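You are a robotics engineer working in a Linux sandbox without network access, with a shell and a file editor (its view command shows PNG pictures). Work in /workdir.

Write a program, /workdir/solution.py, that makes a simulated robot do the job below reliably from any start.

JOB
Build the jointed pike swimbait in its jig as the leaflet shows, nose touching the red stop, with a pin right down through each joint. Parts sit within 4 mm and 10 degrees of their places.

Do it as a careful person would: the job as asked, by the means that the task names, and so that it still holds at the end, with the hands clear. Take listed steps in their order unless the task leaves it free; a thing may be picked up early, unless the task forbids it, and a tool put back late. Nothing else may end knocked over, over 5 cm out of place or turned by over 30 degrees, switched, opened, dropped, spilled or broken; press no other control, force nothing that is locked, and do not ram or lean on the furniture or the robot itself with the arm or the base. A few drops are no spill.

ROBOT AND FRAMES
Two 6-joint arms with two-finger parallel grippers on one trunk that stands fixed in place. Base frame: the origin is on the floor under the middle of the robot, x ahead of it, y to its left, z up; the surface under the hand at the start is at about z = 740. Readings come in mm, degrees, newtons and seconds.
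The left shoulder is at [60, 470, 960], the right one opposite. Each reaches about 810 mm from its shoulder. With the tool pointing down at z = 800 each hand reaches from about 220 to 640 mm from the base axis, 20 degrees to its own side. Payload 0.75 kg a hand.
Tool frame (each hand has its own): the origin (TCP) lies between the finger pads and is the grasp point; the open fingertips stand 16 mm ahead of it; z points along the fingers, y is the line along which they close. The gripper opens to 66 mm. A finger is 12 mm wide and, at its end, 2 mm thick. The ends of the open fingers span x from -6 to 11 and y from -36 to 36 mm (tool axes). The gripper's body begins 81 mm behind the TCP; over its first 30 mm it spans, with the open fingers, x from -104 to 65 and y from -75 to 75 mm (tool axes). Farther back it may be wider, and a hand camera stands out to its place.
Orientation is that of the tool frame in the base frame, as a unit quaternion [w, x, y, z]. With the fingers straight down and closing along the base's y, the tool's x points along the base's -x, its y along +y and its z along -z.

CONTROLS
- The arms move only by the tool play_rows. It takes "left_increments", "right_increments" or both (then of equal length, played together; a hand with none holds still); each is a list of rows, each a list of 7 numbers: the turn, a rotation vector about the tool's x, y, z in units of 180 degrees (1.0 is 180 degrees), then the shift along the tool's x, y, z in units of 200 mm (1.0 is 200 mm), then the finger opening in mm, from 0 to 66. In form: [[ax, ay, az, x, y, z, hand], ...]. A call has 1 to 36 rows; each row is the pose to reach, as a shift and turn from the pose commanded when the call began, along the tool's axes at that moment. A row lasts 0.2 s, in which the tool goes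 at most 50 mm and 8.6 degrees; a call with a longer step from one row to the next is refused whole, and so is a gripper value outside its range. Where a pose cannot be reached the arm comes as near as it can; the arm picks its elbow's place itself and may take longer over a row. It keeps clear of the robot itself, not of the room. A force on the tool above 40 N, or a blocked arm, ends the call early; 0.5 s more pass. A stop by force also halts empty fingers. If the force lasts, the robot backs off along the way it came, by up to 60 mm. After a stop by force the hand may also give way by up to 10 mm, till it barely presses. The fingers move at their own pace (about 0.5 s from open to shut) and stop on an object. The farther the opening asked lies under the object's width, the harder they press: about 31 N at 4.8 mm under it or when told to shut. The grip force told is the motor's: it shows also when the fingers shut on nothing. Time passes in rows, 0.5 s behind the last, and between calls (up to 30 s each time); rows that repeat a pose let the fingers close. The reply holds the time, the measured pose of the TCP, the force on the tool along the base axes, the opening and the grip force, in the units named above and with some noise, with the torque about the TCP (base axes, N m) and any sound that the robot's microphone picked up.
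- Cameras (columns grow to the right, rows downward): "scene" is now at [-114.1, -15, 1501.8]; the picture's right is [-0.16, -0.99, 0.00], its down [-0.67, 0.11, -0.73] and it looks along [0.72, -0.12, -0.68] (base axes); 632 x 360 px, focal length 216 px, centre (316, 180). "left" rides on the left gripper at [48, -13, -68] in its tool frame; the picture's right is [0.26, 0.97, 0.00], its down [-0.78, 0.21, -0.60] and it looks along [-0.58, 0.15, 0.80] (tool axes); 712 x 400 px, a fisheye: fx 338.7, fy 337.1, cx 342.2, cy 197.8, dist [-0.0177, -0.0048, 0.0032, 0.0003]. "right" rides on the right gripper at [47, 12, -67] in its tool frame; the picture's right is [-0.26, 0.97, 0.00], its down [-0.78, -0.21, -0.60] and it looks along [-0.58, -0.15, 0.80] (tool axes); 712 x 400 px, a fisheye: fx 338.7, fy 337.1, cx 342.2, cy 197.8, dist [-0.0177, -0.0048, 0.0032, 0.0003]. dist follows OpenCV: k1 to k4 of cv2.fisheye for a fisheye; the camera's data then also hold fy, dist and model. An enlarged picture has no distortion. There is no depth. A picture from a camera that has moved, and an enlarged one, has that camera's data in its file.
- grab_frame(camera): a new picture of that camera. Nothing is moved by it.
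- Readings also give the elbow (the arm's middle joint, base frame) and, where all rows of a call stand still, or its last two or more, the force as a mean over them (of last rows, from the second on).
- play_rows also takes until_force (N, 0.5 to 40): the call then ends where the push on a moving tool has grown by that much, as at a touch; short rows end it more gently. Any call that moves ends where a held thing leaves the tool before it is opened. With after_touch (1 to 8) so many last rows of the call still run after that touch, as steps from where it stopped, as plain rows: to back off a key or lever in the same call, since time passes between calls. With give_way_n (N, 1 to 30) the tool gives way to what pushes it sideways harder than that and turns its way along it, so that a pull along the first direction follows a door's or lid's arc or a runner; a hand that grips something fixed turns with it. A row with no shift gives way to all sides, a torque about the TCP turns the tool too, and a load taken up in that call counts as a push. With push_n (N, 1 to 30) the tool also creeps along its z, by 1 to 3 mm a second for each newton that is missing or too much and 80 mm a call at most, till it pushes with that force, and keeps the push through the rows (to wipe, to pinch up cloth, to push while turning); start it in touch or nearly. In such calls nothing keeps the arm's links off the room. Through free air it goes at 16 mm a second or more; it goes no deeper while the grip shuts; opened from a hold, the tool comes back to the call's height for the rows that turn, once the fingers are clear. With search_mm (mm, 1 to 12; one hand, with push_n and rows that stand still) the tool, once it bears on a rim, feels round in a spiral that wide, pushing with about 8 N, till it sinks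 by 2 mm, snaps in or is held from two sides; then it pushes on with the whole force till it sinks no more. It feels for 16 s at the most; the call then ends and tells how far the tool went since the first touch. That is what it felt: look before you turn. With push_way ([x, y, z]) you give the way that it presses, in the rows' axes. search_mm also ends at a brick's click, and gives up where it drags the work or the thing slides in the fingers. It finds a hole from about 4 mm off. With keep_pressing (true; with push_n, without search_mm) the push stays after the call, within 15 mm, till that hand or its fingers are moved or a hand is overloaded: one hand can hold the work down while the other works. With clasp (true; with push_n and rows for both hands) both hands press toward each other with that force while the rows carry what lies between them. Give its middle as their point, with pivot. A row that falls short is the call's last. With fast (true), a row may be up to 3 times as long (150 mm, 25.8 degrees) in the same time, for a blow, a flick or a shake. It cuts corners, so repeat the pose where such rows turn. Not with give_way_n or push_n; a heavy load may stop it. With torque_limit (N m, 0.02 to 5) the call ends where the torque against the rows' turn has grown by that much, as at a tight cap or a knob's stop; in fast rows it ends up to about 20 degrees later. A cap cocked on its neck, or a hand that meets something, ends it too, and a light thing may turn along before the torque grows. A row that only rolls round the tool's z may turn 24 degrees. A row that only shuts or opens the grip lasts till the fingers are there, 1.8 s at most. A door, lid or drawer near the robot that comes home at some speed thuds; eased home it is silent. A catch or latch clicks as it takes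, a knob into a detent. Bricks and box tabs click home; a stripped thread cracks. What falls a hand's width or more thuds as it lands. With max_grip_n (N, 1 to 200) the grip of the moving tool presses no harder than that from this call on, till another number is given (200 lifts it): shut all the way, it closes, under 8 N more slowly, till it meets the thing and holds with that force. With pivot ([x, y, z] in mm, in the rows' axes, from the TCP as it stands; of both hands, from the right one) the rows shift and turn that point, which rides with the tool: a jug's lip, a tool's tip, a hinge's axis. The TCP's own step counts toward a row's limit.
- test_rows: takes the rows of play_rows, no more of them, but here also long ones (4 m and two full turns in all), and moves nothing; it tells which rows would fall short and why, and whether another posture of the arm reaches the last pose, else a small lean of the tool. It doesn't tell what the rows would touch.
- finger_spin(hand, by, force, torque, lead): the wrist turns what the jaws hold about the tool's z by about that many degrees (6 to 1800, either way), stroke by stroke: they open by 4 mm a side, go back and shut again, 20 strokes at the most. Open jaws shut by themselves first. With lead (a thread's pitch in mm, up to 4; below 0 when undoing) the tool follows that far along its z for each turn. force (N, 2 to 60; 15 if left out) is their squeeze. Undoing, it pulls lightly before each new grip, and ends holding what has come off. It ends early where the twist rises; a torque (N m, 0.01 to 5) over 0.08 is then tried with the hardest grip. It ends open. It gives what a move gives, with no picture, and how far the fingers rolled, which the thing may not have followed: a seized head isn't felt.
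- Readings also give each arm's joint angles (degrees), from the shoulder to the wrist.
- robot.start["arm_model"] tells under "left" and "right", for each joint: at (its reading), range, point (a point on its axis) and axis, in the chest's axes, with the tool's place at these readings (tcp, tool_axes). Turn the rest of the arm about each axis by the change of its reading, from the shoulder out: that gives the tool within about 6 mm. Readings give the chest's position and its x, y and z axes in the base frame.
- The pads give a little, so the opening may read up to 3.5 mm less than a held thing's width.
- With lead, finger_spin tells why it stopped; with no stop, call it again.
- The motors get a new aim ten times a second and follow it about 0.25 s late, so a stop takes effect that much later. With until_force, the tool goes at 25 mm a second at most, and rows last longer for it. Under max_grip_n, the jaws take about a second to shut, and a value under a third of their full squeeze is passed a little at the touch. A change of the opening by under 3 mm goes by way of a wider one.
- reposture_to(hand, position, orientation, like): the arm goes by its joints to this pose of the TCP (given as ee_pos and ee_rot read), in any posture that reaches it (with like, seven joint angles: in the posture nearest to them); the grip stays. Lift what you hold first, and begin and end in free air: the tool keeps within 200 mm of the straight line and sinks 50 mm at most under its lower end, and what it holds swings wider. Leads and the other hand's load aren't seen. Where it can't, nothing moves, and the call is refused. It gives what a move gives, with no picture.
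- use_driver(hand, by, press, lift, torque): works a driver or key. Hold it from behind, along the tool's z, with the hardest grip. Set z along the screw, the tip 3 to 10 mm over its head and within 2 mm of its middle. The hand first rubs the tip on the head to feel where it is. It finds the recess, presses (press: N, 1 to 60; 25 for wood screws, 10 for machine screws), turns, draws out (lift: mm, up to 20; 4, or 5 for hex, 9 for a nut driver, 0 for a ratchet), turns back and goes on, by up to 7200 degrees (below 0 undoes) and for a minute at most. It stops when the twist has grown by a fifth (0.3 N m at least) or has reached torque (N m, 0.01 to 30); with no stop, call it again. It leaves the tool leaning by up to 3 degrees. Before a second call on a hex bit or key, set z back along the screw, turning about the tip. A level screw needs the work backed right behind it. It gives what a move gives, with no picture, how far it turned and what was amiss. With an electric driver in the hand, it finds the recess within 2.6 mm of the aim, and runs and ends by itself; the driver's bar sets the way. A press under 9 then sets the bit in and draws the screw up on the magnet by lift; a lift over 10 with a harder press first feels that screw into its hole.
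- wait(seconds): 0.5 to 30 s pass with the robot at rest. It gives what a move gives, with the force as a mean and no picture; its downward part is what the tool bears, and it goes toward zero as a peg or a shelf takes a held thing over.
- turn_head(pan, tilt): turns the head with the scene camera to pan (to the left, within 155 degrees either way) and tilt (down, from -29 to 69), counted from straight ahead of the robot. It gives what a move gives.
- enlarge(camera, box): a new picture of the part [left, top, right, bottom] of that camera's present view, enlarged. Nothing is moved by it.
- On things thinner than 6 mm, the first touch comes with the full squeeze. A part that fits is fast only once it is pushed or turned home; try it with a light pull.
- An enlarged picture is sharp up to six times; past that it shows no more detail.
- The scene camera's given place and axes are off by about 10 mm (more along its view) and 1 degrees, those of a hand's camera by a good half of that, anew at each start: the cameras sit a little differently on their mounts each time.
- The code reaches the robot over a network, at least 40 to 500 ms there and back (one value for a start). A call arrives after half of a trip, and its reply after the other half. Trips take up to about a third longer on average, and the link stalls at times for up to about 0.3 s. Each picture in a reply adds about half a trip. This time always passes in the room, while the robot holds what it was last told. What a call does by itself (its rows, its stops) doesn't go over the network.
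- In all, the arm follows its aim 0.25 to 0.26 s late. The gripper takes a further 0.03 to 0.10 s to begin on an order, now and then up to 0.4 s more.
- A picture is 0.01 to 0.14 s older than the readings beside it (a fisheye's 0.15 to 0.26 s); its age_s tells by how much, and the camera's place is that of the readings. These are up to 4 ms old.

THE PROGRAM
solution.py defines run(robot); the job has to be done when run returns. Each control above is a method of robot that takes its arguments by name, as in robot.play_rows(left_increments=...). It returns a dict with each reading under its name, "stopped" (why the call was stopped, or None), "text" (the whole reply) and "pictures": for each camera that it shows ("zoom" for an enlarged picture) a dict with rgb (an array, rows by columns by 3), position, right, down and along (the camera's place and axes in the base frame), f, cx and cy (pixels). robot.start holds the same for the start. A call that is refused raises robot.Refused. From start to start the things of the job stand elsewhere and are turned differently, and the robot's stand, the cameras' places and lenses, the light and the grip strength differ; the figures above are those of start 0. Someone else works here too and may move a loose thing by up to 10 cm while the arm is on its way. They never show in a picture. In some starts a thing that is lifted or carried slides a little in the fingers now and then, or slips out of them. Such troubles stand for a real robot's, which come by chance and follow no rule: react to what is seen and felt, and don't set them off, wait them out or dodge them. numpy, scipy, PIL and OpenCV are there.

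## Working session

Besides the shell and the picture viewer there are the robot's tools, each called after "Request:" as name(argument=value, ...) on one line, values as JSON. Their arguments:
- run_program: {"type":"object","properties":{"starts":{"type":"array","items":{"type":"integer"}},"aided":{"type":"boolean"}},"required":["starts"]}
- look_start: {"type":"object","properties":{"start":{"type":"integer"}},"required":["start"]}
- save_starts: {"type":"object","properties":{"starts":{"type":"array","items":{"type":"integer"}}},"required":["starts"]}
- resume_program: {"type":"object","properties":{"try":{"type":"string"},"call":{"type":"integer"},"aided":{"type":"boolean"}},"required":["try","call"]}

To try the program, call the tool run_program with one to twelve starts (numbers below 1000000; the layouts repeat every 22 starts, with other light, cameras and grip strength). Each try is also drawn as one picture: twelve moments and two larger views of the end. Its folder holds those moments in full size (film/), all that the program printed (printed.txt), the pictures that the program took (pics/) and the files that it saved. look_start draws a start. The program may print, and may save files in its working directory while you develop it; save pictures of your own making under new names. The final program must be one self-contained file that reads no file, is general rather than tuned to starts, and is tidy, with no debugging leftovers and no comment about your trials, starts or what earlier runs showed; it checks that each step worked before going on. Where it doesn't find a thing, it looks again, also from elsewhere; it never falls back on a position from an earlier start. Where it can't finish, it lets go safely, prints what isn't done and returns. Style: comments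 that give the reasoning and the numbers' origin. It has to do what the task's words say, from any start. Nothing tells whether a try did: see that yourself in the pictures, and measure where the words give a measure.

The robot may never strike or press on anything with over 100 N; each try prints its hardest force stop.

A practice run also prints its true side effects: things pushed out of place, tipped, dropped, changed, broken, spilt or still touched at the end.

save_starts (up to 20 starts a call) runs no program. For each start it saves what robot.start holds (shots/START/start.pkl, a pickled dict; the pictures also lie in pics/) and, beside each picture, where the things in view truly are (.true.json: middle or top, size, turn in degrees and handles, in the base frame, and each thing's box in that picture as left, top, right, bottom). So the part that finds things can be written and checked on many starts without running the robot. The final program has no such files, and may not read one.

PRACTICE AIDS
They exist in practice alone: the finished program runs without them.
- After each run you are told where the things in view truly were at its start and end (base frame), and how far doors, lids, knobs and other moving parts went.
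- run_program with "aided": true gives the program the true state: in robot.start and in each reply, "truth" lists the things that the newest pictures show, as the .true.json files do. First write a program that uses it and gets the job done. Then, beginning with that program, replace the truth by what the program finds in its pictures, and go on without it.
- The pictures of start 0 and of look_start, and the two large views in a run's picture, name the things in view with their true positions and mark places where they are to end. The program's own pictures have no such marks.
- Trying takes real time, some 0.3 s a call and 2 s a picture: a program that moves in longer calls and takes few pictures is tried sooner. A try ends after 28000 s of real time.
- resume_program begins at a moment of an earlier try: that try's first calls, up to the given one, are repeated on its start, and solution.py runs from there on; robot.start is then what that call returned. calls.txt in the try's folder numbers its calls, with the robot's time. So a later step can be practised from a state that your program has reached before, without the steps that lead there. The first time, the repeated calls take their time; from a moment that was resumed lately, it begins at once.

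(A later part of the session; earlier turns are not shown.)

```bash
cd /workdir && cat src/f_find.py src/c_parts.py
```

```text
# ---------------------------------------------------------------------------------------------
# Finding the bench and the loose parts.
# ---------------------------------------------------------------------------------------------

# How a part can lie: on either flank, and a segment also upright or standing on its rear end.
FLANKS, STANDING = turn(X, np.array([-90, 90])), turn(Y, np.array([0, 90]))
TIPS = np.radians([[a, b, 0] for a in range(-24, 25, 4) for b in range(-24, 25, 4) if np.hypot(a, b) < 25])


def colour_mask(view, kind):
    """The pixels that have the colour of the mat or of a kind of part. In the view's two colour channels
    the mat reads about (0.15, -0.33), the table (-0.25, 0.4), a segment (0.24, 0.5), a pin's brass head
    (-0.3, 0.8), a fin (-0.8, 0.95) and the stop (-1.3, 0.7)."""
    _, greenness, yellowness = cv2.GaussianBlur(view.level(0), (0, 0), 1.0).transpose(2, 0, 1)
    if kind == 'mat':
        return (greenness > -0.05) & (yellowness < -0.15)
    if kind in SEGMENTS:
        return (greenness > 0.03) & (yellowness > 0.18)
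    if kind == 'pin':
        return (greenness > -0.45) & (yellowness > 0.58)
    return (greenness < -0.5) & (yellowness > -0.8 * greenness)


def tint(view, thing, kind, others):
    """The share of a fin, or of the top of a pin's head, that shows in its colour."""
    points = carry(thing.pose, ring(circle(0, 0, 2.2, 12), 2, 0) if kind == 'pin' else thing.shape.few)
    points = points[view.unhidden(points, [other for other in others if other is not thing])]
    columns, rows = np.int32(view.pixels(points).round()).T
    return colour_mask(view, kind)[rows, columns].sum() / (len(points) + 1)


def patches(mask, least):
    """The pixels of each connected patch that has at least so many, the largest first."""
    count, labels, stats, _ = cv2.connectedComponentsWithStats(np.uint8(mask))
    order = sorted(range(1, count), key=lambda label: -stats[label, cv2.CC_STAT_AREA])
    return [np.argwhere(labels == label)[:, ::-1] for label in order if stats[label, cv2.CC_STAT_AREA] >= least]


def find_bench(view):
    """The bench in a scene picture, or None. The view is moved a little to stand right against it."""
    mats = patches(colour_mask(view, 'mat'), 0.01 * view.size.prod())
    if not mats:
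        return None
    flat = view.on_level(cv2.convexHull(np.int32(mats[0]))[:, 0], BOARD_Z)
    corners = cv2.boxPoints(cv2.minAreaRect(np.float32(flat[:, :2])))
    side = max(corners[1] - corners[0], corners[2] - corners[1], key=norm)
    given, tries = view.pose, []
    for way in (side, -side):
        axes = turn(Z, np.degrees(np.arctan2(way[1], way[0])))
        middle = axes @ [(BOARD[0] + BOARD[1]) / 2, (BOARD[2] + BOARD[3]) / 2, 0]
        bench = Thing(BENCH, pose(np.r_[corners.mean(0), CHANNEL_Z] - middle, axes), slack([30, 30, 0.1], [0.01, 0.01, 3]))
        view.pose = given
        fit([view], [bench], {**beliefs(bench), view: (given, slack(15, 1.2))}, 20)
        tries.append((view.match(bench, within=1.2)[0], bench, view.pose))
    score, bench, view.pose = max(tries, key=lambda found: found[0])
    return bench if score > 0.55 else None


class Ground:
    """The height of the table and of some things that stand on it, on a grid of 1.5 mm."""
    CORNER, CELL, COUNTS, TOP = np.array([150, -750]), 1.5, np.array([500, 1000]), TABLE_Z + 200

    def __init__(self, things):
        self.things, self.heights = things, np.full(self.COUNTS, TABLE_Z)
        for thing in things:
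            cells = tuple(grid(*(np.arange(c.min(), c.max() + 1) for c in self.cells(carry(thing.pose, thing.shape.corners)))))
            spots = self.CORNER + self.CELL * (np.transpose(cells) + 0.5)
            above, below = (carry(inverse(thing.pose), np.insert(spots, 2, z, 1)) for z in (self.TOP, 0))
            for solid in thing.shape.solids:
                enter, leave = span(solid, above, below)
                self.heights[cells] = np.maximum(self.heights[cells], self.TOP * (1 - enter) * (enter < leave))

    def cells(self, points):
        return tuple(np.clip((points[..., k] - self.CORNER[k]) / self.CELL, 0, self.COUNTS[k] - 1).astype(int) for k in (0, 1))

    def under(self, points):
        return self.heights[self.cells(points)]

    def resting(self, shape, axes, spots):
        """How high the middle of a shape comes to lie over each spot, for each of its ways of being turned."""
        offsets = (shape.few - shape.centre) @ np.swapaxes(axes, -1, -2)
        return (self.under(spots[:, None, None] + offsets) - offsets[..., 2]).max(-1)

    def lay(self, view, shape, axes, pixel):
        """The things that show at a pixel and rest on the ground, each tipped so that it lies lowest."""
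        levels = TABLE_Z + np.arange(0, 92, 4)
        heights = self.resting(shape, spin(TIPS) @ axes, view.on_level(pixel, levels[:, None]))
        # A part doesn't tip off its flat side for a small gain.
        best = (heights + 0.1 * shape.radius * norm(TIPS)).argmin(1)
        heights, tips = heights[np.arange(len(levels)), best], TIPS[best]
        misses = np.r_[np.inf, abs(heights - levels), np.inf]
        for index in np.flatnonzero(misses[1:-1] <= np.minimum(np.minimum(misses[:-2], misses[2:]), misses.min() + 3)):
            # Whether it tips over an edge all the way is a matter of a mm.
            for share in (1, 0.4) if norm(tips[index]) > 0.15 else (1,):
                tipped = spin(share * tips[index]) @ axes
                frame = pose(view.on_level(pixel, heights[index]) - tipped @ shape.centre, tipped)
                is_flat = np.ptp(self.under(carry(frame, shape.centre + 1.2 * (shape.few - shape.centre)))) < 2
                yield Thing(shape, frame, slack([10, 10, 0.7], [4, 4, 15]) if is_flat else slack([10, 10, 3], [9, 9, 15]))


def recognise(views, ground, spot, colour, kind):
    """Tries a kind of part in every way that it can lie at a spot of the first view, and fits the best
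    ones to all views. colour marks the first view's pixels of its colour. Gives a score and the thing."""
    view, shape, is_big = views[0], SHAPES[kind], kind in SEGMENTS
    around = cv2.circle(np.zeros(colour.shape, np.uint8), np.int32(view.pixels(spot)), int(shape.radius / view.pixel_mm(spot)), 1, -1)
    wanted = colour & (around > 0)
    coloured = np.array([0, 0, -PIN_HEAD / 2]) if kind == 'pin' else shape.centre

    def filling(thing):
        """The share of the colour near by that the thing covers; less if little of it is coloured."""
        cover = view.cover(thing)
        return (cover & wanted).sum() / (wanted.sum() + 1) * min(1, 0.4 + (1 + (kind == 'pin')) * (cover & colour).sum() / (cover.sum() + 1))

    tries, fits, believed = [], [], beliefs(*views[1:])
    for rest, yaw in itertools.product([*FLANKS, *STANDING] if is_big else FLANKS, np.arange(0, 360, 15 if is_big else 7.5)):
        axes = turn(Z, yaw) @ rest
        for thing in ground.lay(view, shape, axes, view.pixels(spot + axes @ (shape.centre - coloured))):
            motion, score = slide(view, [thing], 16 if is_big else 8)
            thing.pose = motion @ thing.pose
            tries.append((score * filling(thing), axes, view.pixels(thing.centre)))
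    for _, axes, pixel in sorted(tries, key=lambda found: -found[0])[:8]:
        for thing in ground.lay(view, shape, axes, pixel):
            for other, (frame, doubt) in believed.items():
                other.pose, other.doubt = frame, doubt
            # A second view tells how far away the thing is, so there the ground counts for less.
            thing.doubt = thing.doubt + slack(3, 5) * bool(believed)
            fit(views, [thing], {**beliefs(thing), **believed}, 8 if believed else 5, ground.things)
            fits.append((np.mean([each.match(thing, ground.things)[0] for each in views]) * np.sqrt(filling(thing)), thing))
    for other, (frame, doubt) in believed.items():
        other.pose, other.doubt = frame, doubt
    return max(fits, key=lambda found: found[0])


# ---------------------------------------------------------------------------------------------
# The kit, measured in close pictures. Each part's x runs from nose to tail and its z upward.
# ---------------------------------------------------------------------------------------------

EYE_X = 5.3  # the hole in a tongue, from the tongue's tip
HOLE_X = {'head': 67.0, 'chest': 55.5, 'belly': 50.5}  # the pin's hole over a fork
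SEAT_Z = 40.5  # the floor of the recess round that hole, on which the pin's head comes to rest
PIN_HEAD, PIN_LENGTH = 6.0, 42.0
DORSAL_SLOT_X, BEAD_SLOT_X = 28.3, 47.1


def oval(half_width, top, bottom, floor=0.0):
    """A segment's cross-section: a superellipse of power 2.7 with a flat underside."""
    u, v = circle(0, 0, 1, 48).T
    u, v = np.sign(u) * abs(u) ** (2 / 2.7), np.sign(v) * abs(v) ** (2 / 2.7)
    return np.c_[half_width * u, np.maximum((top + bottom + (top - bottom) * v) / 2, floor)]


def segment_shape(name, sections):
    shape, end = Shape(), sections[-1][0]
    shape.loft([ring(oval(*section), 0, x) for x, *section in sections])
    if name != 'head':
        shape.box(0, 15, -5.2, 5.2, 13, 26.9)
        shape.cut(circle(EYE_X, 0, 2.65), 2, 12, 28)
    if name == 'tail':
        shape.cut(rectangle(DORSAL_SLOT_X - 7.7, DORSAL_SLOT_X + 7.7, -2.36, 2.36), 2, 26, 50)
        shape.cut(rectangle(BEAD_SLOT_X - 3.8, BEAD_SLOT_X + 3.8, -3.85, 3.85), 2, 11.3, 50)
        shape.cut(rectangle(BEAD_SLOT_X, end + 1, -1.78, 1.78), 2, 11.3, 50)
    else:
        shape.cut(rectangle(HOLE_X[name] - 5.8, end + 1, 12, 28), 1, -20, 20)
        shape.cut(circle(HOLE_X[name], 0, 4.15), 2, SEAT_Z, 50)
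        shape.cut(circle(HOLE_X[name], 0, 2.05), 2, 3, SEAT_Z)
    return shape.done()


def rod(stations):
    return [ring(circle(0, 0, radius), 2, z) for z, radius in stations]


def pin_shape():
    """Its origin is on top of the head."""
    shape = Shape(0.7)
    shape.loft(rod([(-PIN_HEAD, 3.4), (0.5 - PIN_HEAD, 3.6), (-0.5, 3.6), (0, 3.4)]))
    shape.loft(rod([(6 - PIN_LENGTH, 1.75), (-PIN_HEAD, 1.75)]), rims=())
    shape.loft(rod([(-PIN_LENGTH, 0.4), (3.2 - PIN_LENGTH, 1.9), (6 - PIN_LENGTH, 1.75)]), rims=(0,))  # the barbed point
    return shape.done()


def tail_fin_shape():
    """Its origin is in the middle of the bead."""
    shape = Shape()
    shape.loft(rod([(-10.3, 1.75), (-9.85, 2.8), (-8.8, 3.25), (8.8, 3.25), (9.85, 2.8), (10.3, 1.75)]), rims=(1, 4))
    shape.box(2, 10, -1.2, 1.2, -9, 9)
    shape.prism([[10, -8.4], [25.3, -10.5], [41.3, 0], [25.3, 10.5], [10, 8.4]], 1, -1.84, 1.84)
    lobe = np.array([[25.3, 0], [41.3, 0], [56.3, 17.6], [56.3, 19.8], [53.9, 22.1], [25.3, 10.5]])
    for side in (-1, 1):
        shape.prism(lobe * [1, side], 1, -1.84, 1.84)
    return shape.done()


def dorsal_fin_shape():
    """Its origin is where the tab meets the blade."""
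    shape = Shape()
    shape.box(-7.3, 7.3, -1.6, 1.6, -15, 0)
    shape.prism([[-10.6, 0], [3.1, 16.6], [9.8, 20.4], [12.1, 19.4], [14.3, 11.4], [12.8, 0]], 1, -1.75, 1.75)
    return shape.done()


SHAPES = {
    'head': segment_shape('head', [(0, 4.15, 17.0, 9.95), (7.9, 8.05, 21.7, 4.6), (19.9, 10.35, 26.45, 0.4),
                                   (33.8, 12.4, 32.4, -2.5), (53.6, 13.65, 39.95, -2.2), (73.5, 14.05, 43.2, -2.1)]),
    'chest': segment_shape('chest', [(14.9, 14.0, 43.05, -2.2), (38, 13.9, 44.8, -2.6), (62, 14.0, 45.15, -2.2)]),
    'belly': segment_shape('belly', [(14.9, 14.0, 44.85, -2.4), (35, 13.5, 44.3, -2.4), (57, 12.6, 42.7, -2.4)]),
    'tail': segment_shape('tail', [(15, 12.5, 42.6, -2.3), (36, 10.8, 37.6, -2.3), (56, 8.0, 32.5, 4.5, 7.3)]),
    'pin': pin_shape(),
    'tail fin': tail_fin_shape(),
    'dorsal fin': dorsal_fin_shape(),
}
SEGMENTS = ('head', 'chest', 'belly', 'tail')

# The bench is the board with all that is fixed to it. Its origin is on the floor of the jig's
# channel at the face of the red stop, its x runs along the channel and its y away from the robot.
TABLE_Z, BOARD_Z, CHANNEL_Z = 740.0, 751.4, 768.7
BOARD = (-213.0, 467.0, -75.4, 165.2)
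HOLDERS = {'pin 1': (317.3, 75.2, 23.5), 'pin 2': (352.3, 75.2, 23.5), 'pin 3': (387.3, 75.2, 23.5),
           'tail fin': (77, 114.5, 4.5), 'dorsal fin': (197.5, 115, 7)}


def bench_shape():
    shape, foot = Shape(2.5), BOARD_Z - CHANNEL_Z
    shape.box(-13.8, 272, -35, 35, foot, 0)
    shape.box(-11.4, 0, -23.9, 23.9, 0, 21.6)
    for side in (-1, 1):
        rail = np.array([[14.9, 0], [24.3, 0], [24.3, 9], [16.8, 9], [14.9, 5.5]])
        shape.prism(rail * [side, 1], 0, 0, 237)
    shape.box(299.2, 405.4, 63.1, 87.4, foot, -1.1)  # the pins' rack
    shape.box(64.2, 85.1, 103.5, 127.5, foot, 4.6)  # the tail fin's holder
    shape.box(180.9, 213.1, 103.5, 127.5, foot, 0.7)  # the dorsal fin's holder
    shape.spacing = 8
    shape.box(*BOARD, foot - 1.5, foot)  # of the board, only the blue mat's edge shows well
    return shape.done()


def plain_box(*bounds):
    shape = Shape(1000)
    shape.box(*bounds)
    return shape.done()


def finger_shape(side):
    """A finger in the tool's frame with the gripper shut; only the edges of its last 40 mm are used."""
    def section(z, x0, x1, inner, outer):
        return ring(rectangle(x0, x1, side * inner, side * outer), 2, z)

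    shape, tip, root = Shape(), section(16, -2.4, 7.7, 0, 1), section(-25, -17.2, 15.5, 4.1, 20)
    shape.add_solid([tip, root])
    shape.add_solid([root, section(-32, -19.7, 22.5, 4.1, 23), section(-41, -22, 26.5, 4.1, 25),
                     section(-53, -23, 21.5, 5.1, 26)])
    shape.add_edge(tip)
    for a, b in zip(tip, root):
        shape.add_edge([a, b])
    shape.done()
    for x in (-7.2, 5.9):  # the rim of the opening in its inner face
        shape.add_edge([[1.2, side * 1.85, -2.4], [x, side * 4.1, -25]])
    return shape


BENCH = bench_shape()
FINGERS = {side: finger_shape(side) for side in (-1, 1)}
```

```bash
cd /workdir && cat src/e_arm.py
```

```text
# ---------------------------------------------------------------------------------------------
# The arms: their geometry, where they truly are, and how to bring soft joints to a pose.
# ---------------------------------------------------------------------------------------------

DOWN = np.diag([-1.0, 1.0, -1.0])
OPEN = 66.0
PADS = np.array([2.5, 0, 11])  # where the fingers hold small things, in the tool's frame

# The hand as balls [x, y, z, radius] in the tool's frame; a finger's y counts from its inner face.
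FINGER_BALLS = np.array(
    [[x, y, z, radius] for z, xs, y, radius in (
        (15, (-1.7, 2.6, 7), 0.6, 1), (10, (-2.7, 2.6, 7), 2.2, 2), (4, (-4, 1.5, 7), 4, 3.2), (-4, (-5, 7), 6.4, 4.6),
        (-14, (-7, 7), 9.3, 6.5), (-26, (-9, 9), 13, 9), (-42, (-11, 15), 16, 12), (-62, (-10, 10), 16, 13))
     for x in xs])
BODY_BALLS = np.array(
    [[x, y, -91, 16] for x in (-7, 7) for y in (-60, -36, -12, 12, 36, 60)]  # the fingers' rail
    + [[50, y, -76, 17] for y in (-12, 12)]  # the camera
    + [[-78, y, -120, 27] for y in (-10, 10)] + [[-42, 0, -120, 20]]  # the mount on the other side
    + [[0, 0, -125, 33], [0, 0, -165, 40], [0, 0, -200, 45]], float)  # motor and wrist


class Trouble(Exception):
    """A step has not worked out; the message says what was seen."""


class Link:
    """Calls the robot and keeps its newest readings."""

    def __init__(self, robot):
        self.robot, self.readings = robot, dict(robot.start)

    def call(self, control, **arguments):
        reply = getattr(self.robot, control)(**arguments)
        self.readings.update(reply)
        return reply

    def picture(self, camera, box=None):
        reply = self.call('enlarge', camera=camera, box=box) if box else self.call('grab_frame', camera=camera)
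        return next(iter(reply['pictures'].values()))


class Arm:
    # Link lengths and joint ranges from robot.start['arm_model']; the upper arm has a kink at its end.
    UPPER, FORE, HAND, KINK = 305.9, 299.6, 199.7, 11.31
    FLANGE = turn(Y, -90) @ DOWN
    # The elbow is kept from straightening and the wrist from passing through its straight posture.
    LOWEST = np.array([-175, -104, 24, -150, 8, -175])
    HIGHEST = np.array([175, 70, 178, 150, 126, 175])
    # Friction, measured by turning each joint to and fro: a joint stops PLAY degrees short of its
    # command. The arm's weight adds SAG degrees for each degree that the shoulder leans forward.
    PLAY, SAG = np.array([0.28, 0.79, 0.45, 0.17, 0.12, 0.26]), np.array([0, -0.015, 0.005, 0, -0.007, 0])
    # What makes the hand lie off its reading: offsets of the six joints, a shift of the shoulder
    # against the frame that the scene camera set up, a turn of the hand, and a rest that holds nearby.
    NEARBY = slack(1.5, 0.35)
    FIRST_DOUBT = block_diag(np.diag(np.radians([1.5, 1, 1, 2.5, 2.5, 2.5]) ** 2), slack([20, 20, 6], 0.7), NEARBY)

    def __init__(self, link, side):
        self.link, self.side = link, side
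        self.outward = 1 if side == 'left' else -1
        self.shoulder = np.array([60, 470 * self.outward, 960.0])
        self.command, self.opening = self.reading, OPEN
        self.errors, self.doubt = np.zeros(18), self.FIRST_DOUBT
        self.last_fix = self.joints(self.reading)
        # In free air a joint's command leads it by bias + taken, where taken lies within the play.
        self.bias, self.taken, self.landings = np.zeros(6), np.zeros(6), 0
        self.lens = View(link.robot.start['pictures'][side])
        self.mount = inverse(self.reading) @ self.lens.pose
        self.held, self.grasp = None, None  # the thing in the fingers, and how it is held

    # ----- geometry

    def chain(self, angles):
        """For joint angles: a point on each joint's axis, the axes, and the tool's pose."""
        base = turn(Z, angles[..., 0])
        upper = base @ turn(Y, angles[..., 1] + self.KINK - 90)
        fore = base @ turn(Y, angles[..., 1] + angles[..., 2] - 90)
        rolled = fore @ turn(X, angles[..., 3])
        bent = rolled @ turn(Y, angles[..., 4])
        tool = bent @ turn(X, angles[..., 5]) @ self.FLANGE
        elbow = self.shoulder + self.UPPER * upper[..., 0]
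        wrist = elbow + self.FORE * fore[..., 0]
        points = np.stack(np.broadcast_arrays(self.shoulder, self.shoulder, elbow, wrist, wrist, wrist), -2)
        axes = np.stack([base[..., 2], base[..., 1], base[..., 1], fore[..., 0], rolled[..., 1], bent[..., 0]], -2)
        return points, axes, pose(wrist + self.HAND * tool[..., 2], tool)

    def joints(self, tool):
        """The joint angles for a pose; if it is too far, the elbow comes out straight."""
        wrist = place_of(tool) - self.HAND * tool[..., :3, 2] - self.shoulder
        reach = np.clip(norm(wrist), 60, self.UPPER + self.FORE - 0.01)
        heading = np.degrees(np.arctan2(wrist[..., 1], wrist[..., 0]))
        rise = np.degrees(np.arcsin(unit(wrist)[..., 2])
                          + np.arccos((self.UPPER ** 2 + reach ** 2 - self.FORE ** 2) / (2 * self.UPPER * reach)))
        bend = np.degrees(np.arccos((reach ** 2 - self.UPPER ** 2 - self.FORE ** 2) / (2 * self.UPPER * self.FORE)))
        rest = turn(Y, rise - bend) @ turn(Z, -heading) @ axes_of(tool) @ self.FLANGE.T
        hand = np.degrees([np.arctan2(rest[..., 1, 0], -rest[..., 2, 0]), np.arccos(np.clip(rest[..., 0, 0], -1, 1)),
                           np.arctan2(rest[..., 0, 1], rest[..., 0, 2])])
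        return np.stack([heading, 90 - self.KINK - rise, bend + self.KINK, *hand], -1)

    def freedom(self, angles):
        """The degrees that are left to the nearest end of a joint's range."""
        return np.minimum(angles - self.LOWEST, self.HIGHEST - angles).min(-1)

    def balls(self, tool, opening, forearm=False):
        """The centres and radii of balls that fill the hand at a pose or at a stack of poses."""
        fingers = [(FINGER_BALLS + [0, opening / 2, 0, 0]) * [1, side, 1, 1] for side in (-1, 1)]
        hand = np.vstack([*fingers, BODY_BALLS])
        centres, radii = carry(tool, hand[:, :3]), hand[:, 3]
        if forearm:
            elbow, wrist = np.split(self.chain(self.joints(tool))[0][..., 2:4, :], 2, -2)
            centres = np.concatenate([centres, wrist + np.linspace(0.15, 1, 6)[:, None] * (elbow - wrist)], -2)
            radii = np.r_[radii, np.full(6, 45)]
        return centres, radii

    # ----- where the hand truly is

    @property
    def reading(self):
        w, x, y, z = self.link.readings[self.side + '_ee_rot']
        return pose(self.link.readings[self.side + '_ee_pos'], Rotation.from_quat([x, y, z, w]).as_matrix())

    @property
    def width(self):
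        return self.link.readings[self.side + '_width']

    @property
    def push(self):
        """How hard the tool presses down, in N."""
        return self.link.readings[self.side + '_wrist_force'][2]

    @property
    def tool(self):
        return self.truth_of(self.reading)

    def effect(self, angles):
        """The tool's twist for each of the 18 errors, and the share of the nearby one that holds here."""
        points, axes, tool = self.chain(angles)
        effect = np.zeros(angles.shape[:-1] + (6, 18))
        effect[..., :6] = np.swapaxes(np.concatenate([np.cross(axes, place_of(tool)[..., None, :] - points), axes], -1), -1, -2)
        effect[..., :3, 6:9], effect[..., 3:, 9:12], effect[..., 12:] = np.eye(3), axes_of(tool), np.eye(6)
        share = np.exp(-norm((angles - self.last_fix) / [30, 40, 60, 60, 60, 120]))
        return effect, np.where(np.arange(18) < 12, 1, share[..., None])

    def offset(self, reading):
        effect, kept = self.effect(self.joints(reading))
        return (effect @ (kept * self.errors)[..., None])[..., 0]

    def truth_of(self, reading):
        return twisted(reading, self.offset(reading), place_of(reading))

    def reading_for(self, tool, rounds=4):
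        reading = tool
        for _ in range(rounds):
            reading = twisted(tool, -self.offset(reading), place_of(tool))
        return reading

    def expected(self):
        """The errors and their covariance as they hold here, and how they move the camera."""
        effect, kept = self.effect(self.joints(self.reading))
        doubt = self.doubt * np.outer(kept, kept)
        doubt[12:, 12:] += (1 - kept[-1] ** 2) * self.NEARBY + slack(0.3, 0.1)
        doubt[6:8, 6:8] += 0.3 ** 2 * np.eye(2)  # the board is loose and may creep
        lever = axes_of(self.tool) @ place_of(self.mount)
        effect[:3] += np.cross(effect[3:].T, lever).T
        return kept * self.errors, doubt, effect

    def learn(self, view):
        """Kalman step: takes over where a fit has found the camera, for a view just taken."""
        errors, doubt, effect = self.expected()
        before = effect @ doubt @ effect.T
        gain = doubt @ effect.T @ np.linalg.inv(before)
        self.errors = errors + gain @ twist_between(self.tool @ self.mount, view.pose)
        self.doubt = doubt - gain @ (before - view.doubt) @ gain.T
        self.last_fix = self.joints(self.reading)
        self.follow()

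    def is_placed(self):
        """Whether the camera's place is known to a few mm here."""
        _, doubt, effect = self.expected()
        return np.trace((effect @ doubt @ effect.T)[:3, :3]) < 4 ** 2

    @property
    def grip(self):
        """The held thing's pose in the tool's frame."""
        return inverse(self.grasp.pose)

    def regard(self, tool):
        """Notes that the held thing was seen where it is, while the tool was at a pose."""
        self.grasp = self.grasp._replace(pose=inverse(self.held.pose) @ tool)

    def follow(self):
        if self.held:
            self.held.pose = self.tool @ self.grip

    # ----- the camera

    def fingers(self, tool, width=None):
        return [Thing(shape, tool @ pose([0, side * (width or self.width) / 2, 0])) for side, shape in FINGERS.items()]

    def look(self, point=None, width=None):
        """A new picture, if a point is given of a field so many mm wide round it."""
        self.lens.pose = self.tool @ self.mount
        view = View(self.link.picture(self.side, None if point is None else self.lens.box_round(point, width)))
        _, doubt, effect = self.expected()
        view.pose, view.doubt = self.tool @ self.mount, effect @ doubt @ effect.T
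        view.riders = [(finger.shape, finger.pose) for finger in self.fingers(inverse(self.mount))]
        self.follow()
        return view

    def find_mount(self, view):
        """The camera sits some mm off its given place. The open fingers in its picture tell where."""
        given, fingers, tips = self.mount, self.fingers(np.eye(4)), np.array([2.5, 0, 8])
        view.riders, tries = [], []
        for back in (-12, -6, 0, 6, 12):
            view.pose = shifted(given, back * unit(place_of(given)))
            for _ in range(2):
                view.pose = shifted(view.pose, tips - carry(slide(view, fingers, 15)[0], tips))
            fit([view], fingers, {view: (given, slack(6, 0.4))}, 4)
            tries.append((min(view.match(finger)[0] for finger in fingers), view.pose))
        score, mount = max(tries, key=lambda found: found[0])
        if score > 0.5:
            self.mount = mount
        return score > 0.5

    # ----- moving

    def play(self, commands, hold=0, **options):
        """Plays commanded poses, with steps put in where a row would be too long."""
        steps = []
        for goal in commands:
            last = steps[-1] if steps else self.command
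            count = int(max(norm(place_of(goal) - place_of(last)) / 48, angle_between(goal, last) / 8.4)) + 1
            steps.extend(between(last, goal, np.arange(1, count + 1) / count))
        steps += steps[-1:] * hold
        for change in np.diff(self.joints(np.array([self.command, *steps])), axis=0):
            self.taken = np.clip(self.taken + change, -self.PLAY, self.PLAY)
        while steps:
            # A row's turn is counted from the call's start and must stay under half a turn.
            batch = list(itertools.takewhile(lambda step: angle_between(step, self.command) < 160, steps[:36]))
            relative = inverse(self.command) @ np.array(batch)
            rows = np.c_[rotation_vector(relative) / np.pi, place_of(relative) / 200, np.full(len(batch), self.opening)]
            reply = self.link.call('play_rows', **{self.side + '_increments': rows.tolist()}, **options)
            self.command, steps = batch[-1], steps[len(batch):]
            self.follow()
            if reply['stopped'] or 'out of reach' in reply['text']:
                self.command = self.reading
                raise Trouble(f"the {self.side} arm was stopped ({reply['stopped'] or 'out of reach'})")

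    def play_joints(self, angles, **options):
        self.play(self.chain(np.clip(angles, self.LOWEST - 6, self.HIGHEST - 0.3))[2], **options)

    def sweep(self, angles):
        """Moves through rows of joint angles in free air, each command ahead by the sag and the play."""
        change = np.diff(angles, axis=0, prepend=[self.joints(self.reading)])
        self.play_joints(angles + self.SAG * angles[:, 1:2] + self.PLAY * np.clip(change / 0.1, -1, 1), hold=1)
        self.bias, self.landings = self.joints(self.command) - self.joints(self.reading) - self.taken, 0

    def turn_joints(self, changes, **options):
        """Turns the joints on from where they are. One that has to turn back first crosses its play."""
        angles = self.joints(self.reading)
        # A command that is farther ahead than friction explains is pressing on something: ease that off.
        free = self.bias + self.taken
        ahead = np.clip(self.joints(self.command) - angles, free - 1, free + 1)
        crossing = np.where(abs(changes[-1]) > self.PLAY / 6, np.sign(changes[-1]) * self.PLAY - self.taken, 0)
        self.play_joints(angles + ahead + crossing + changes, **options)

    def glide(self, goal, step=8.0, **options):
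        """Moves the tool straight to a true pose near by."""
        start, goal = self.reading, self.reading_for(goal)
        count = int(max(norm(place_of(goal) - place_of(start)) / step, angle_between(start, goal) / 4)) + 1
        angles = self.joints(between(start, goal, np.arange(1, count + 1) / count))
        self.turn_joints(angles - self.joints(start), **options)

    def nudge(self, shift, point):
        """Shifts a point of the tool by a few mm, with the least turning of the joints that stick most."""
        points, axes, tool = self.chain(self.joints(self.reading))
        levers = np.radians(np.cross(axes, carry(tool, point) - points))
        ease = levers * np.array([1, 0.4, 1, 0.5, 1, 0.1])[:, None]
        self.turn_joints((ease @ np.linalg.solve(levers.T @ ease, shift))[None])

    def miss(self, goal, point):
        return carry(goal, point) - carry(self.tool, point)

    def settle(self, goal, point=PADS, within=1.0, height=1.5, tries=8):
        """Brings a point of the tool to its place. Each move ends some tenths of a mm off by chance,
        but a joint at rest stays put: so it corrects by a part of the miss till one try is good."""
        if self.freedom(self.joints(self.reading_for(goal))) < -4:
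            raise Trouble(f'the {self.side} arm does not reach')
        for _ in range(tries):
            miss = self.miss(goal, point)
            if norm(miss) > 6 or angle_between(goal, self.tool) > 2:
                self.glide(goal)
            elif norm(miss[:2]) > within or abs(miss[2]) > height:
                self.nudge(miss * np.where(abs(miss) > 1.5, 0.8, 0.5), point)
            else:
                return
        if norm(self.miss(goal, point)) > 6:
            raise Trouble(f'the {self.side} hand stays {norm(self.miss(goal, point)):.0f} mm off its goal')

    def across_play(self, way, share=1.0):
        """The command that takes up the joints' play for going a way, so that the tool sets off straight."""
        change = self.joints(shifted(self.reading, 5 * way)) - self.joints(self.reading)
        crossing = np.where(abs(change) > self.PLAY / 4, np.sign(change) * self.PLAY - self.taken, 0)
        return self.chain(self.joints(self.command) + share * crossing)[2]

    def outward_at(self, tool):
        return unit((place_of(tool) - self.shoulder) * [1, 1, 0])

    def land(self, goal, point, within, tries=8):
        """Comes down on a pose, ready to go on downward, and goes round again till a point of the tool
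        is near enough. The slant takes every joint across its play; it lies where nothing can be touched."""
        slant = 12 * np.cross(Z, self.outward_at(goal)) - 5 * self.outward_at(goal)
        path = np.outer([0, 1, 1, 0.5, 0, 0, 0], slant) + np.outer([28, 40, 40, 28, 16, 6, 0], Z)
        # The waist has no part in going down: backed into the middle of its play, it can't creep on.
        back = np.radians(0.8 * self.PLAY[0]) * np.cross(Z, place_of(goal) - self.shoulder)
        for _ in range(tries):
            # The height scatters most, so it stops short and sinks the rest of the way by the readings.
            reading = self.reading_for(shifted(goal, (4 if self.landings else 8) * Z))
            angles = self.joints(reading)
            if self.freedom(angles) < -3:
                raise Trouble(f'the {self.side} arm does not reach')
            taken = np.clip(angles - self.joints(shifted(reading, path[1])), -self.PLAY, self.PLAY)
            command = self.chain(angles + self.bias + taken)[2]
            self.play([*shifted(self.across_play(Z), np.outer([0, 6, 22], Z)), *shifted(command, path), shifted(command, back)])
            self.landings += 1
            self.bias = self.bias + (angles - self.joints(self.reading)) / min(self.landings, 3)
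            if norm(self.miss(goal, point)[:2]) < within + 0.5:
                self.sink(goal, point, step=5)
                if norm(self.miss(goal, point)[:2]) < within:
                    return True
        return False

    def sink(self, goal, point=PADS, force=4.5, step=3.0):
        """Goes on straight down till a point of the tool is at its goal's height; True if it got there.
        It gives up at a touch. Friction alone reads up to 3 N, and each mm of lag adds about 1 N.
        A hand that presses also drifts outward, and 8 mm of that would roll the fish over."""
        command = self.across_play(-Z, 0.8)
        lead, start = (place_of(self.reading) - place_of(command))[2], self.miss(goal, point)
        for count in range(20):
            miss = self.miss(goal, point)
            lag = (place_of(self.reading) - place_of(command))[2] - lead
            if count and (self.push > force or lag > force + 3 or norm(miss[:2]) > norm(start[:2]) + 2.5):
                return False
            if miss[2] > -1.2:
                return True
            # In free air too it drifts outward, by 0.08 mm for each mm that it sinks.
            way = 0.5 * miss * [1, 1, 0] - min(-miss[2], step) * (Z + 0.08 * self.outward_at(goal))
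            self.play(shifted(command, np.outer([0.5, 1], way)))
            command = self.command
        return False

    def draw_out(self, way, length):
        """Pulls the held part out of its socket; True if it came. A hand that is held back swings inward,
        which locks the part harder. So it goes by short steps, aimed a little outward."""
        start = self.tool
        for _ in range(10):
            risen = -self.miss(start, PADS) @ way
            if risen > length or self.push < -11:  # with more, the board would come along
                break
            self.glide(shifted(start, (risen + 6) * way + 2 * self.outward_at(start)), step=3)
        return -self.miss(start, PADS) @ way > length

    def relax(self):
        """Stops pressing, so that the hand doesn't jump when it lets go."""
        self.play_joints((self.joints(self.reading) + self.bias)[None])
        self.taken = np.zeros(6)

    def set_fingers(self, opening, force=200):
        self.opening = float(np.clip(opening, 0, OPEN))
        self.play([self.command], hold=1, max_grip_n=force)
```

```bash
cd /workdir && cat dev/dbg.py; cat dev/build.py; cat dev/sm.sh; cat dev/sub.py
```

```text
# ===== development trailer =====
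import pickle, traceback, base64, zlib, os, time as _time, io as _io
np.set_printoptions(precision=1, suppress=True, linewidth=200)
class DBG: calls=0; job=None; n=0; pics=[]; out=None; resume=None; stop=None; verbose=False; truth={}
def note(*a):
    print('%4d %6.1f'%(DBG.calls,DBG.job.link.readings['time']),*a,file=DBG.out,flush=True)
def _b(P):
    if DBG.job.room is None: return place_of(P)
    P=inverse(DBG.job.room.bench.pose)@P; return '%s r%s'%(place_of(P),np.degrees(rotation_vector(P)))
def _name(t):
    return next((k for k,v in DBG.job.room.parts.items() if v is t),'?')
_call=Link.call
def call(self,control,**k):
    r=_call(self,control,**k); DBG.calls+=1
    for t in r.get('truth') or []:
        if 'yaw' in t: DBG.truth[t['name']+(str(int((t['centre'][1]+2000)//22)) if 'pin' in t['name'] else '')]=t
    if r.get('stopped') or 'sound' in r.get('text','') or 'heard' in r.get('text',''): note('REPLY',control,r.get('stopped'),[l for l in r['text'].splitlines() if not l.startswith(('left_','right_','chest','head','time'))])
    return r
Link.call=call
_picture=Link.picture
def picture(self,camera,box=None):
    p=_picture(self,camera,box); DBG.pics.append(dict(p,rgb=cv2.imencode('.png',np.asarray(p['rgb'],np.uint8))[1],cam=camera,call=DBG.calls,truth=self.readings.get('truth'))); return p
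Link.picture=picture
_vinit=View.__init__
def vinit(self,p): _vinit(self,p); self.index=len(DBG.pics)-1
View.__init__=vinit
def keep(view,tag):
    room=DBG.job.room
    if view.index>=0: DBG.pics[view.index].update(pose=view.pose,tag=tag,bench=room.bench.pose,parts={k:t.pose for k,t in room.parts.items()},riders=[at for _,at in view.riders],doubt=view.doubt)
def wrap(cls,name,before=None,after=None):
    f=getattr(cls,name)
    def g(self,*a,**k):
        m=before(self,*a,**k) if before else None
        r=f(self,*a,**k)
        if after: after(self,r,m,*a,**k)
        return r
    setattr(cls,name,g)
def _F(a): return 'F%s w%.1f g%.0f'%(np.array(a.link.readings[a.side+'_wrist_force']),a.width,a.link.readings[a.side+'_grasp_force'])
def _held(a): return (' held '+_b(a.held.pose)) if a.held else ''
def _miss(a,goal,point=(2.5,0,11)): return (carry(a.tool,point)-carry(goal,point))@axes_of(DBG.job.room.bench.pose)
wrap(Arm,'settle',lambda s,*a,**k:DBG.calls,lambda s,r,m,goal,point=(2.5,0,11),*a,**k:note('settle',s.side[0],r,DBG.calls-m,'miss',_miss(s,goal,point),_F(s)))
wrap(Arm,'land',lambda s,*a,**k:DBG.calls,lambda s,r,m,goal,point,*a,**k:note('land',s.side[0],r,DBG.calls-m,'miss',_miss(s,goal,point),_F(s)))
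wrap(Arm,'glide',None,lambda s,r,m,goal,*a,**k:note('   glide',s.side[0],'miss',_miss(s,goal),_F(s),_held(s)))
wrap(Arm,'sink',lambda s,*a,**k:DBG.calls,lambda s,r,m,goal,point=PADS,*a,**k:note('sink',s.side[0],r,DBG.calls-m,'miss',_miss(s,goal,point),_F(s)))
wrap(Arm,'set_fingers',None,lambda s,r,m,*a,**k:note('fingers',s.side[0],_F(s)))
wrap(Arm,'find_mount',None,lambda s,r,m,*a,**k:note('mount',s.side[0],r,place_of(s.mount)))
wrap(Hands,'travel',None,lambda s,r,m,a,goal:note('travel',a.side[0],_b(goal),'miss',_miss(a,goal),'q',a.joints(a.reading).round(),_F(a)))
wrap(Hands,'align',lambda s,v,*a,**k:v.pose,lambda s,r,m,v,reach,*a,**k:(note('   align pic',v.index,'reach %.0f score %.2f'%(reach,r),'moved',twist_between(m,v.pose,[0,0,120])*[1,1,1,57,57,57]),keep(v,'align')))
wrap(Hands,'track',lambda s,v,p,*a,**k:p.pose,lambda s,r,m,vs,p,*a,**k:(note('track',_name(p),'pics',[v.index for v in vs],'%.2f'%r,_b(p.pose),'moved',twist_between(m,p.pose,p.pivot)*[1,1,1,57,57,57]),[keep(v,'track') for v in vs]))
wrap(Hands,'survey',None,lambda s,r,m,*a,**k:note('survey',*['%s %s;'%(n,_b(s.room.parts[n].pose)) for n in SEGMENTS if n in s.room.parts]))
wrap(Hands,'identify',None,lambda s,r,m,vs,spot,names:(note('identify',[v.index for v in vs],_b(pose(spot))[:22],'%.2f'%r[0],r[1],'centre',carry(inverse(s.room.bench.pose),r[2].centre),'yaw %.0f tilt %.0f'%(np.degrees(np.arctan2(*(inverse(s.room.bench.pose)@r[2].pose)[1::-1,0])),angle_of(r[2].pose[:3,2],Z))),[(keep(v,'identify'),DBG.pics[v.index]['parts'].update({r[1]:r[2].pose})) for v in vs]))
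wrap(Hands,'find',lambda s,n:(note('FIND',n),_all(n))[0],lambda s,r,m,n:(note('FOUND',n,carry(inverse(s.room.bench.pose),s.room.parts[n].centre)),_all(n)))
def _all(n):
    T=DBG.truth; j=T.get('swimbait jig')
    if j: note('TRUE',*['%s %s y%.0f t%.0f;'%(k.replace('pike ','')[:9],np.array([j['centre'][1]+129-t['centre'][1],t['centre'][0]-j['centre'][0],t['centre'][2]-769]).round(1),(t['yaw']-j['yaw']+180)%360-180,t['tilt']) for k,t in T.items() if kind_of(n) in k and (('fin' in n)==('fin' in k))])
wrap(Hands,'take',lambda s,n,arm,g,tool,*a,**k:note('take',n,arm.side,'at',g.point,'tilt %.0f'%angle_of(tool[:3,2],-Z),'camera','up' if tool[2,0]>0 else 'down'),lambda s,r,m,*a,**k:r or note('NOT TAKEN'))
wrap(Hands,'measure_grip',lambda s,a,vs:a.held.pose,lambda s,r,m,a,vs:(note('grip',_name(a.held),'pics',[v.index for v in vs],'%.2f'%r,'moved (tool axes)',(twist_between(m,a.held.pose,a.grasp.point).reshape(2,3)@axes_of(a.tool)).ravel()*[1,1,1,57,57,57]),[keep(v,'grip') for v in vs]))
wrap(Job,'slide',None,lambda s,r,m,n,a,p:note('HOME',n,'misfit %.1f'%(s.misfit(n) if n in SEGMENTS[1:] else 0),*[_b(s.room.parts[k].pose) for k in s.built if k in SEGMENTS]))
_review=Job.review
def review(s,vs,*o):
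    _review(s,vs,*o); DBG.views=vs; [keep(v,'review') for v in vs]; S=[s.room.parts[k] for k in s.built if k in SEGMENTS]
    if S and not o: note('review',[v.index for v in vs],'%.2f'%match(vs,S,s.room.things),*['%s'%s.on_bench(k,SHAPES[k].centre) for k in s.built if k in SEGMENTS],'nose %.1f'%s.nose_gap())
Job.review=review
def _sighted(s,r,m,name,arm,*a,**k):
    vs=DBG.views; B=axes_of(s.room.bench.pose)
    note('SIGHT',name,r,[v.index for v in vs],'tip',s.tip_of(name)@B,'axis',np.degrees(arm.held.pose[:3,2]@B)[:2],'host',_b(s.room.parts[s.host_of(name)].pose),['%.2f'%v.match(t,s.room.things)[0] for t in (arm.held,s.room.parts[s.host_of(name)]) for v in vs]); [keep(v,'sight') for v in vs]
wrap(Job,'proud',None,lambda s,r,m,n,vs:(note('PROUD',n,r if r is None else round(r,1),[v.index for v in vs],'%.2f'%match(vs,[s.room.parts[n]],s.room.things),_b(s.room.parts[n].pose)),[keep(v,'proud') for v in vs]))
wrap(Job,'press',lambda s,n:note('PRESS',n))
wrap(Job,'true_up',lambda s,n,**k:note('TRUE_UP',n,k))
wrap(Job,'inspect',None,lambda s,r,m:_truth())
wrap(Job,'finish',lambda s:checkpoint(s,'finish'))
wrap(Arm,'draw_out',lambda s,*a,**k:DBG.calls,lambda s,r,m,*a,**k:note('draw_out',r,DBG.calls-m,_F(s)))
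wrap(Job,'sight',None,_sighted)
wrap(Arm,'play',None,lambda s,r,m,*a,**k:DBG.verbose and note('        play',s.side[0],_F(s)))
DBG.moves=[]
def _played(s,r,m,*a,**k):
    R=s.link.readings; DBG.moves.append(dict(call=DBG.calls,side=s.side,c0=m[0],r0=m[1],c=s.joints(s.command),r=s.joints(s.reading),taken=s.taken,bias=s.bias,tool=s.tool,F=R[s.side+'_wrist_force'],M=R[s.side+'_torque']))
wrap(Arm,'play',lambda s,*a,**k:(s.joints(s.command),s.joints(s.reading)),_played)
wrap(Arm,'nudge',lambda s,sh,p,*a,**k:carry(s.tool,p),lambda s,r,m,sh,p,*a,**k:DBG.verbose and note('      nudge',sh,'got',carry(s.tool,p)-m,_F(s)))
DBG.drop=(); DBG.dropped=set(); DBG.spread=25
_fetch=Hands.fetch
def fetch(s,name,goal):
    arm=_fetch(s,name,goal)
    if name in DBG.drop and name not in DBG.dropped:
        DBG.dropped.add(name); rng=np.random.default_rng([int(abs(10*s.link.robot.start['left_ee_pos'][0])),int(abs(10*s.link.robot.start['right_ee_pos'][1])),len(s.built)])
        off=rng.uniform(-1,1,3)*[DBG.spread,DBG.spread,0]+[0,0,rng.uniform(5,30)]
        if name in HOLDERS and rng.random()<.5: off[2]=-8
        arm.glide(shifted(arm.tool,off)); note('DROP',name,_b(arm.held.pose))
        arm.set_fingers(arm.width+12); s.link.call('wait',seconds=1); arm.set_fingers(0); s.check_hold(arm)
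    return arm
Hands.fetch=fetch
class _P(pickle.Pickler):
    def persistent_id(self,o):
        if isinstance(o,Link): return 'link'
        if o is BENCH: return 'bench'
        if isinstance(o,Shape): return next(('shape '+k for k,v in SHAPES.items() if v is o),None)
        if isinstance(o,type) and o.__name__ in('Job','Arm','Room','Thing','View','Shape','Grasp'): return 'class '+o.__name__
    def reducer_override(self,o):
        if isinstance(o,(Job,Arm,Room,Thing,View,Shape)):
            d=dict(o.__dict__)
            if isinstance(o,View): d.update(rgb=None,pyramid=None,fields={})
            d.pop('troubles',None)
            return (object.__new__,(type(o),),d)
        return NotImplemented
def checkpoint(job,tag):
    try: f=_io.BytesIO(); _P(f).dump(job); open('state_%d.pkl'%DBG.calls,'wb').write(f.getvalue())
    except Exception as e: tag+=' (not saved: %s)'%e
    note('=== CHECKPOINT',tag)
def _truth():
    T=DBG.truth; j=T.get('swimbait jig')
    if j: note('TRUTH',*['%s %s y%.0f t%.0f;'%(k.replace('pike ','')[:9],np.array([j['centre'][1]+129-t['centre'][1],t['centre'][0]-j['centre'][0],t['centre'][2]-769]).round(1),(t['yaw']-j['yaw']+180)%360-180,t['tilt']) for k,t in T.items() if k.startswith(('pike','hinge','tail','dorsal')) and abs(t['centre'][0]-j['centre'][0])<30])
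def _step(s,name):
    checkpoint(s,name+' real %.0f cpu %.0f'%(_time.time()-DBG.t0,_time.process_time())); _truth()
    if DBG.stop==name: raise SystemError('stop')
wrap(Job,'step',_step,None)
_tinit=Trouble.__init__
def tinit(self,*a): _tinit(self,*a); note('TROUBLE',*a)
Trouble.__init__=tinit
def run(robot):
    DBG.out=open('log.txt','w')
    if DBG.resume:
        link=Link(robot)
        class U(pickle.Unpickler):
            def persistent_load(self,k): return link if k=='link' else BENCH if k=='bench' else SHAPES[k[6:]] if k.startswith('shape') else globals()[k[6:]]
        DBG.calls,blob=DBG.resume; DBG.job=U(_io.BytesIO(zlib.decompress(base64.b64decode(blob)))).load()
    else: DBG.job=Job(robot)
    DBG.job.troubles=(Trouble,robot.Refused)
    for a in DBG.job.arms: a.__dict__.setdefault('landings',0); a.__dict__.setdefault('grasp',None)
    t0=DBG.t0=_time.time()
    try: DBG.job.work()
    except SystemError as e: note('STOP',e); print('STOP',e)
    except Exception: note(traceback.format_exc()); print(traceback.format_exc()[-300:])
    finally:
        checkpoint(DBG.job,'end'); _truth(); note('real %.0f s, %d pictures'%(_time.time()-t0,len(DBG.pics))); pickle.dump(DBG.pics,open('pics.pkl','wb')); pickle.dump(DBG.moves,open('moves.pkl','wb'))
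import glob,sys
s=''.join(open(f).read() for f in sorted(glob.glob('/workdir/src/[a-z]_*.py')))
for extra in sys.argv[1:]:
    s+='\n\n'+(open('/workdir/dev/'+extra).read() if extra.endswith('.py') else extra+'\n')
open('/workdir/solution.py','w').write(s)
compile(s,'solution.py','exec')
print(len(s.splitlines()),'lines')
#!/bin/bash
# dev/sm.sh RUN [pattern] : summary
grep "CHECKPOINT\|TROUBLE\|PRESS\|TRUE_UP\|NOT TAKEN\|real .* pictures${2:+\\|$2}" /workdir/runs/$1/log.txt | sed 's/=== CHECKPOINT/==/; s/real [0-9]* cpu.*//; s/  */ /g; s/\[ /[/g' | awk '{$2=""; print}' | cut -c1-${W:-110} | tr '\n' '|'; echo
def sub(f,a,b):
    f='/workdir/'+f; s=open(f).read(); assert s.count(a)==1,(f,s.count(a),a); open(f,'w').write(s.replace(a,b))
def between(f,a,z,b):
    """replaces from the start of a up to (not including) z"""
    f='/workdir/'+f; s=open(f).read(); assert s.count(a)==1,(f,s.count(a),a); i=s.index(a); j=s.index(z,i+len(a)) if z else len(s); open(f,'w').write(s[:i]+b+s[j:])
```

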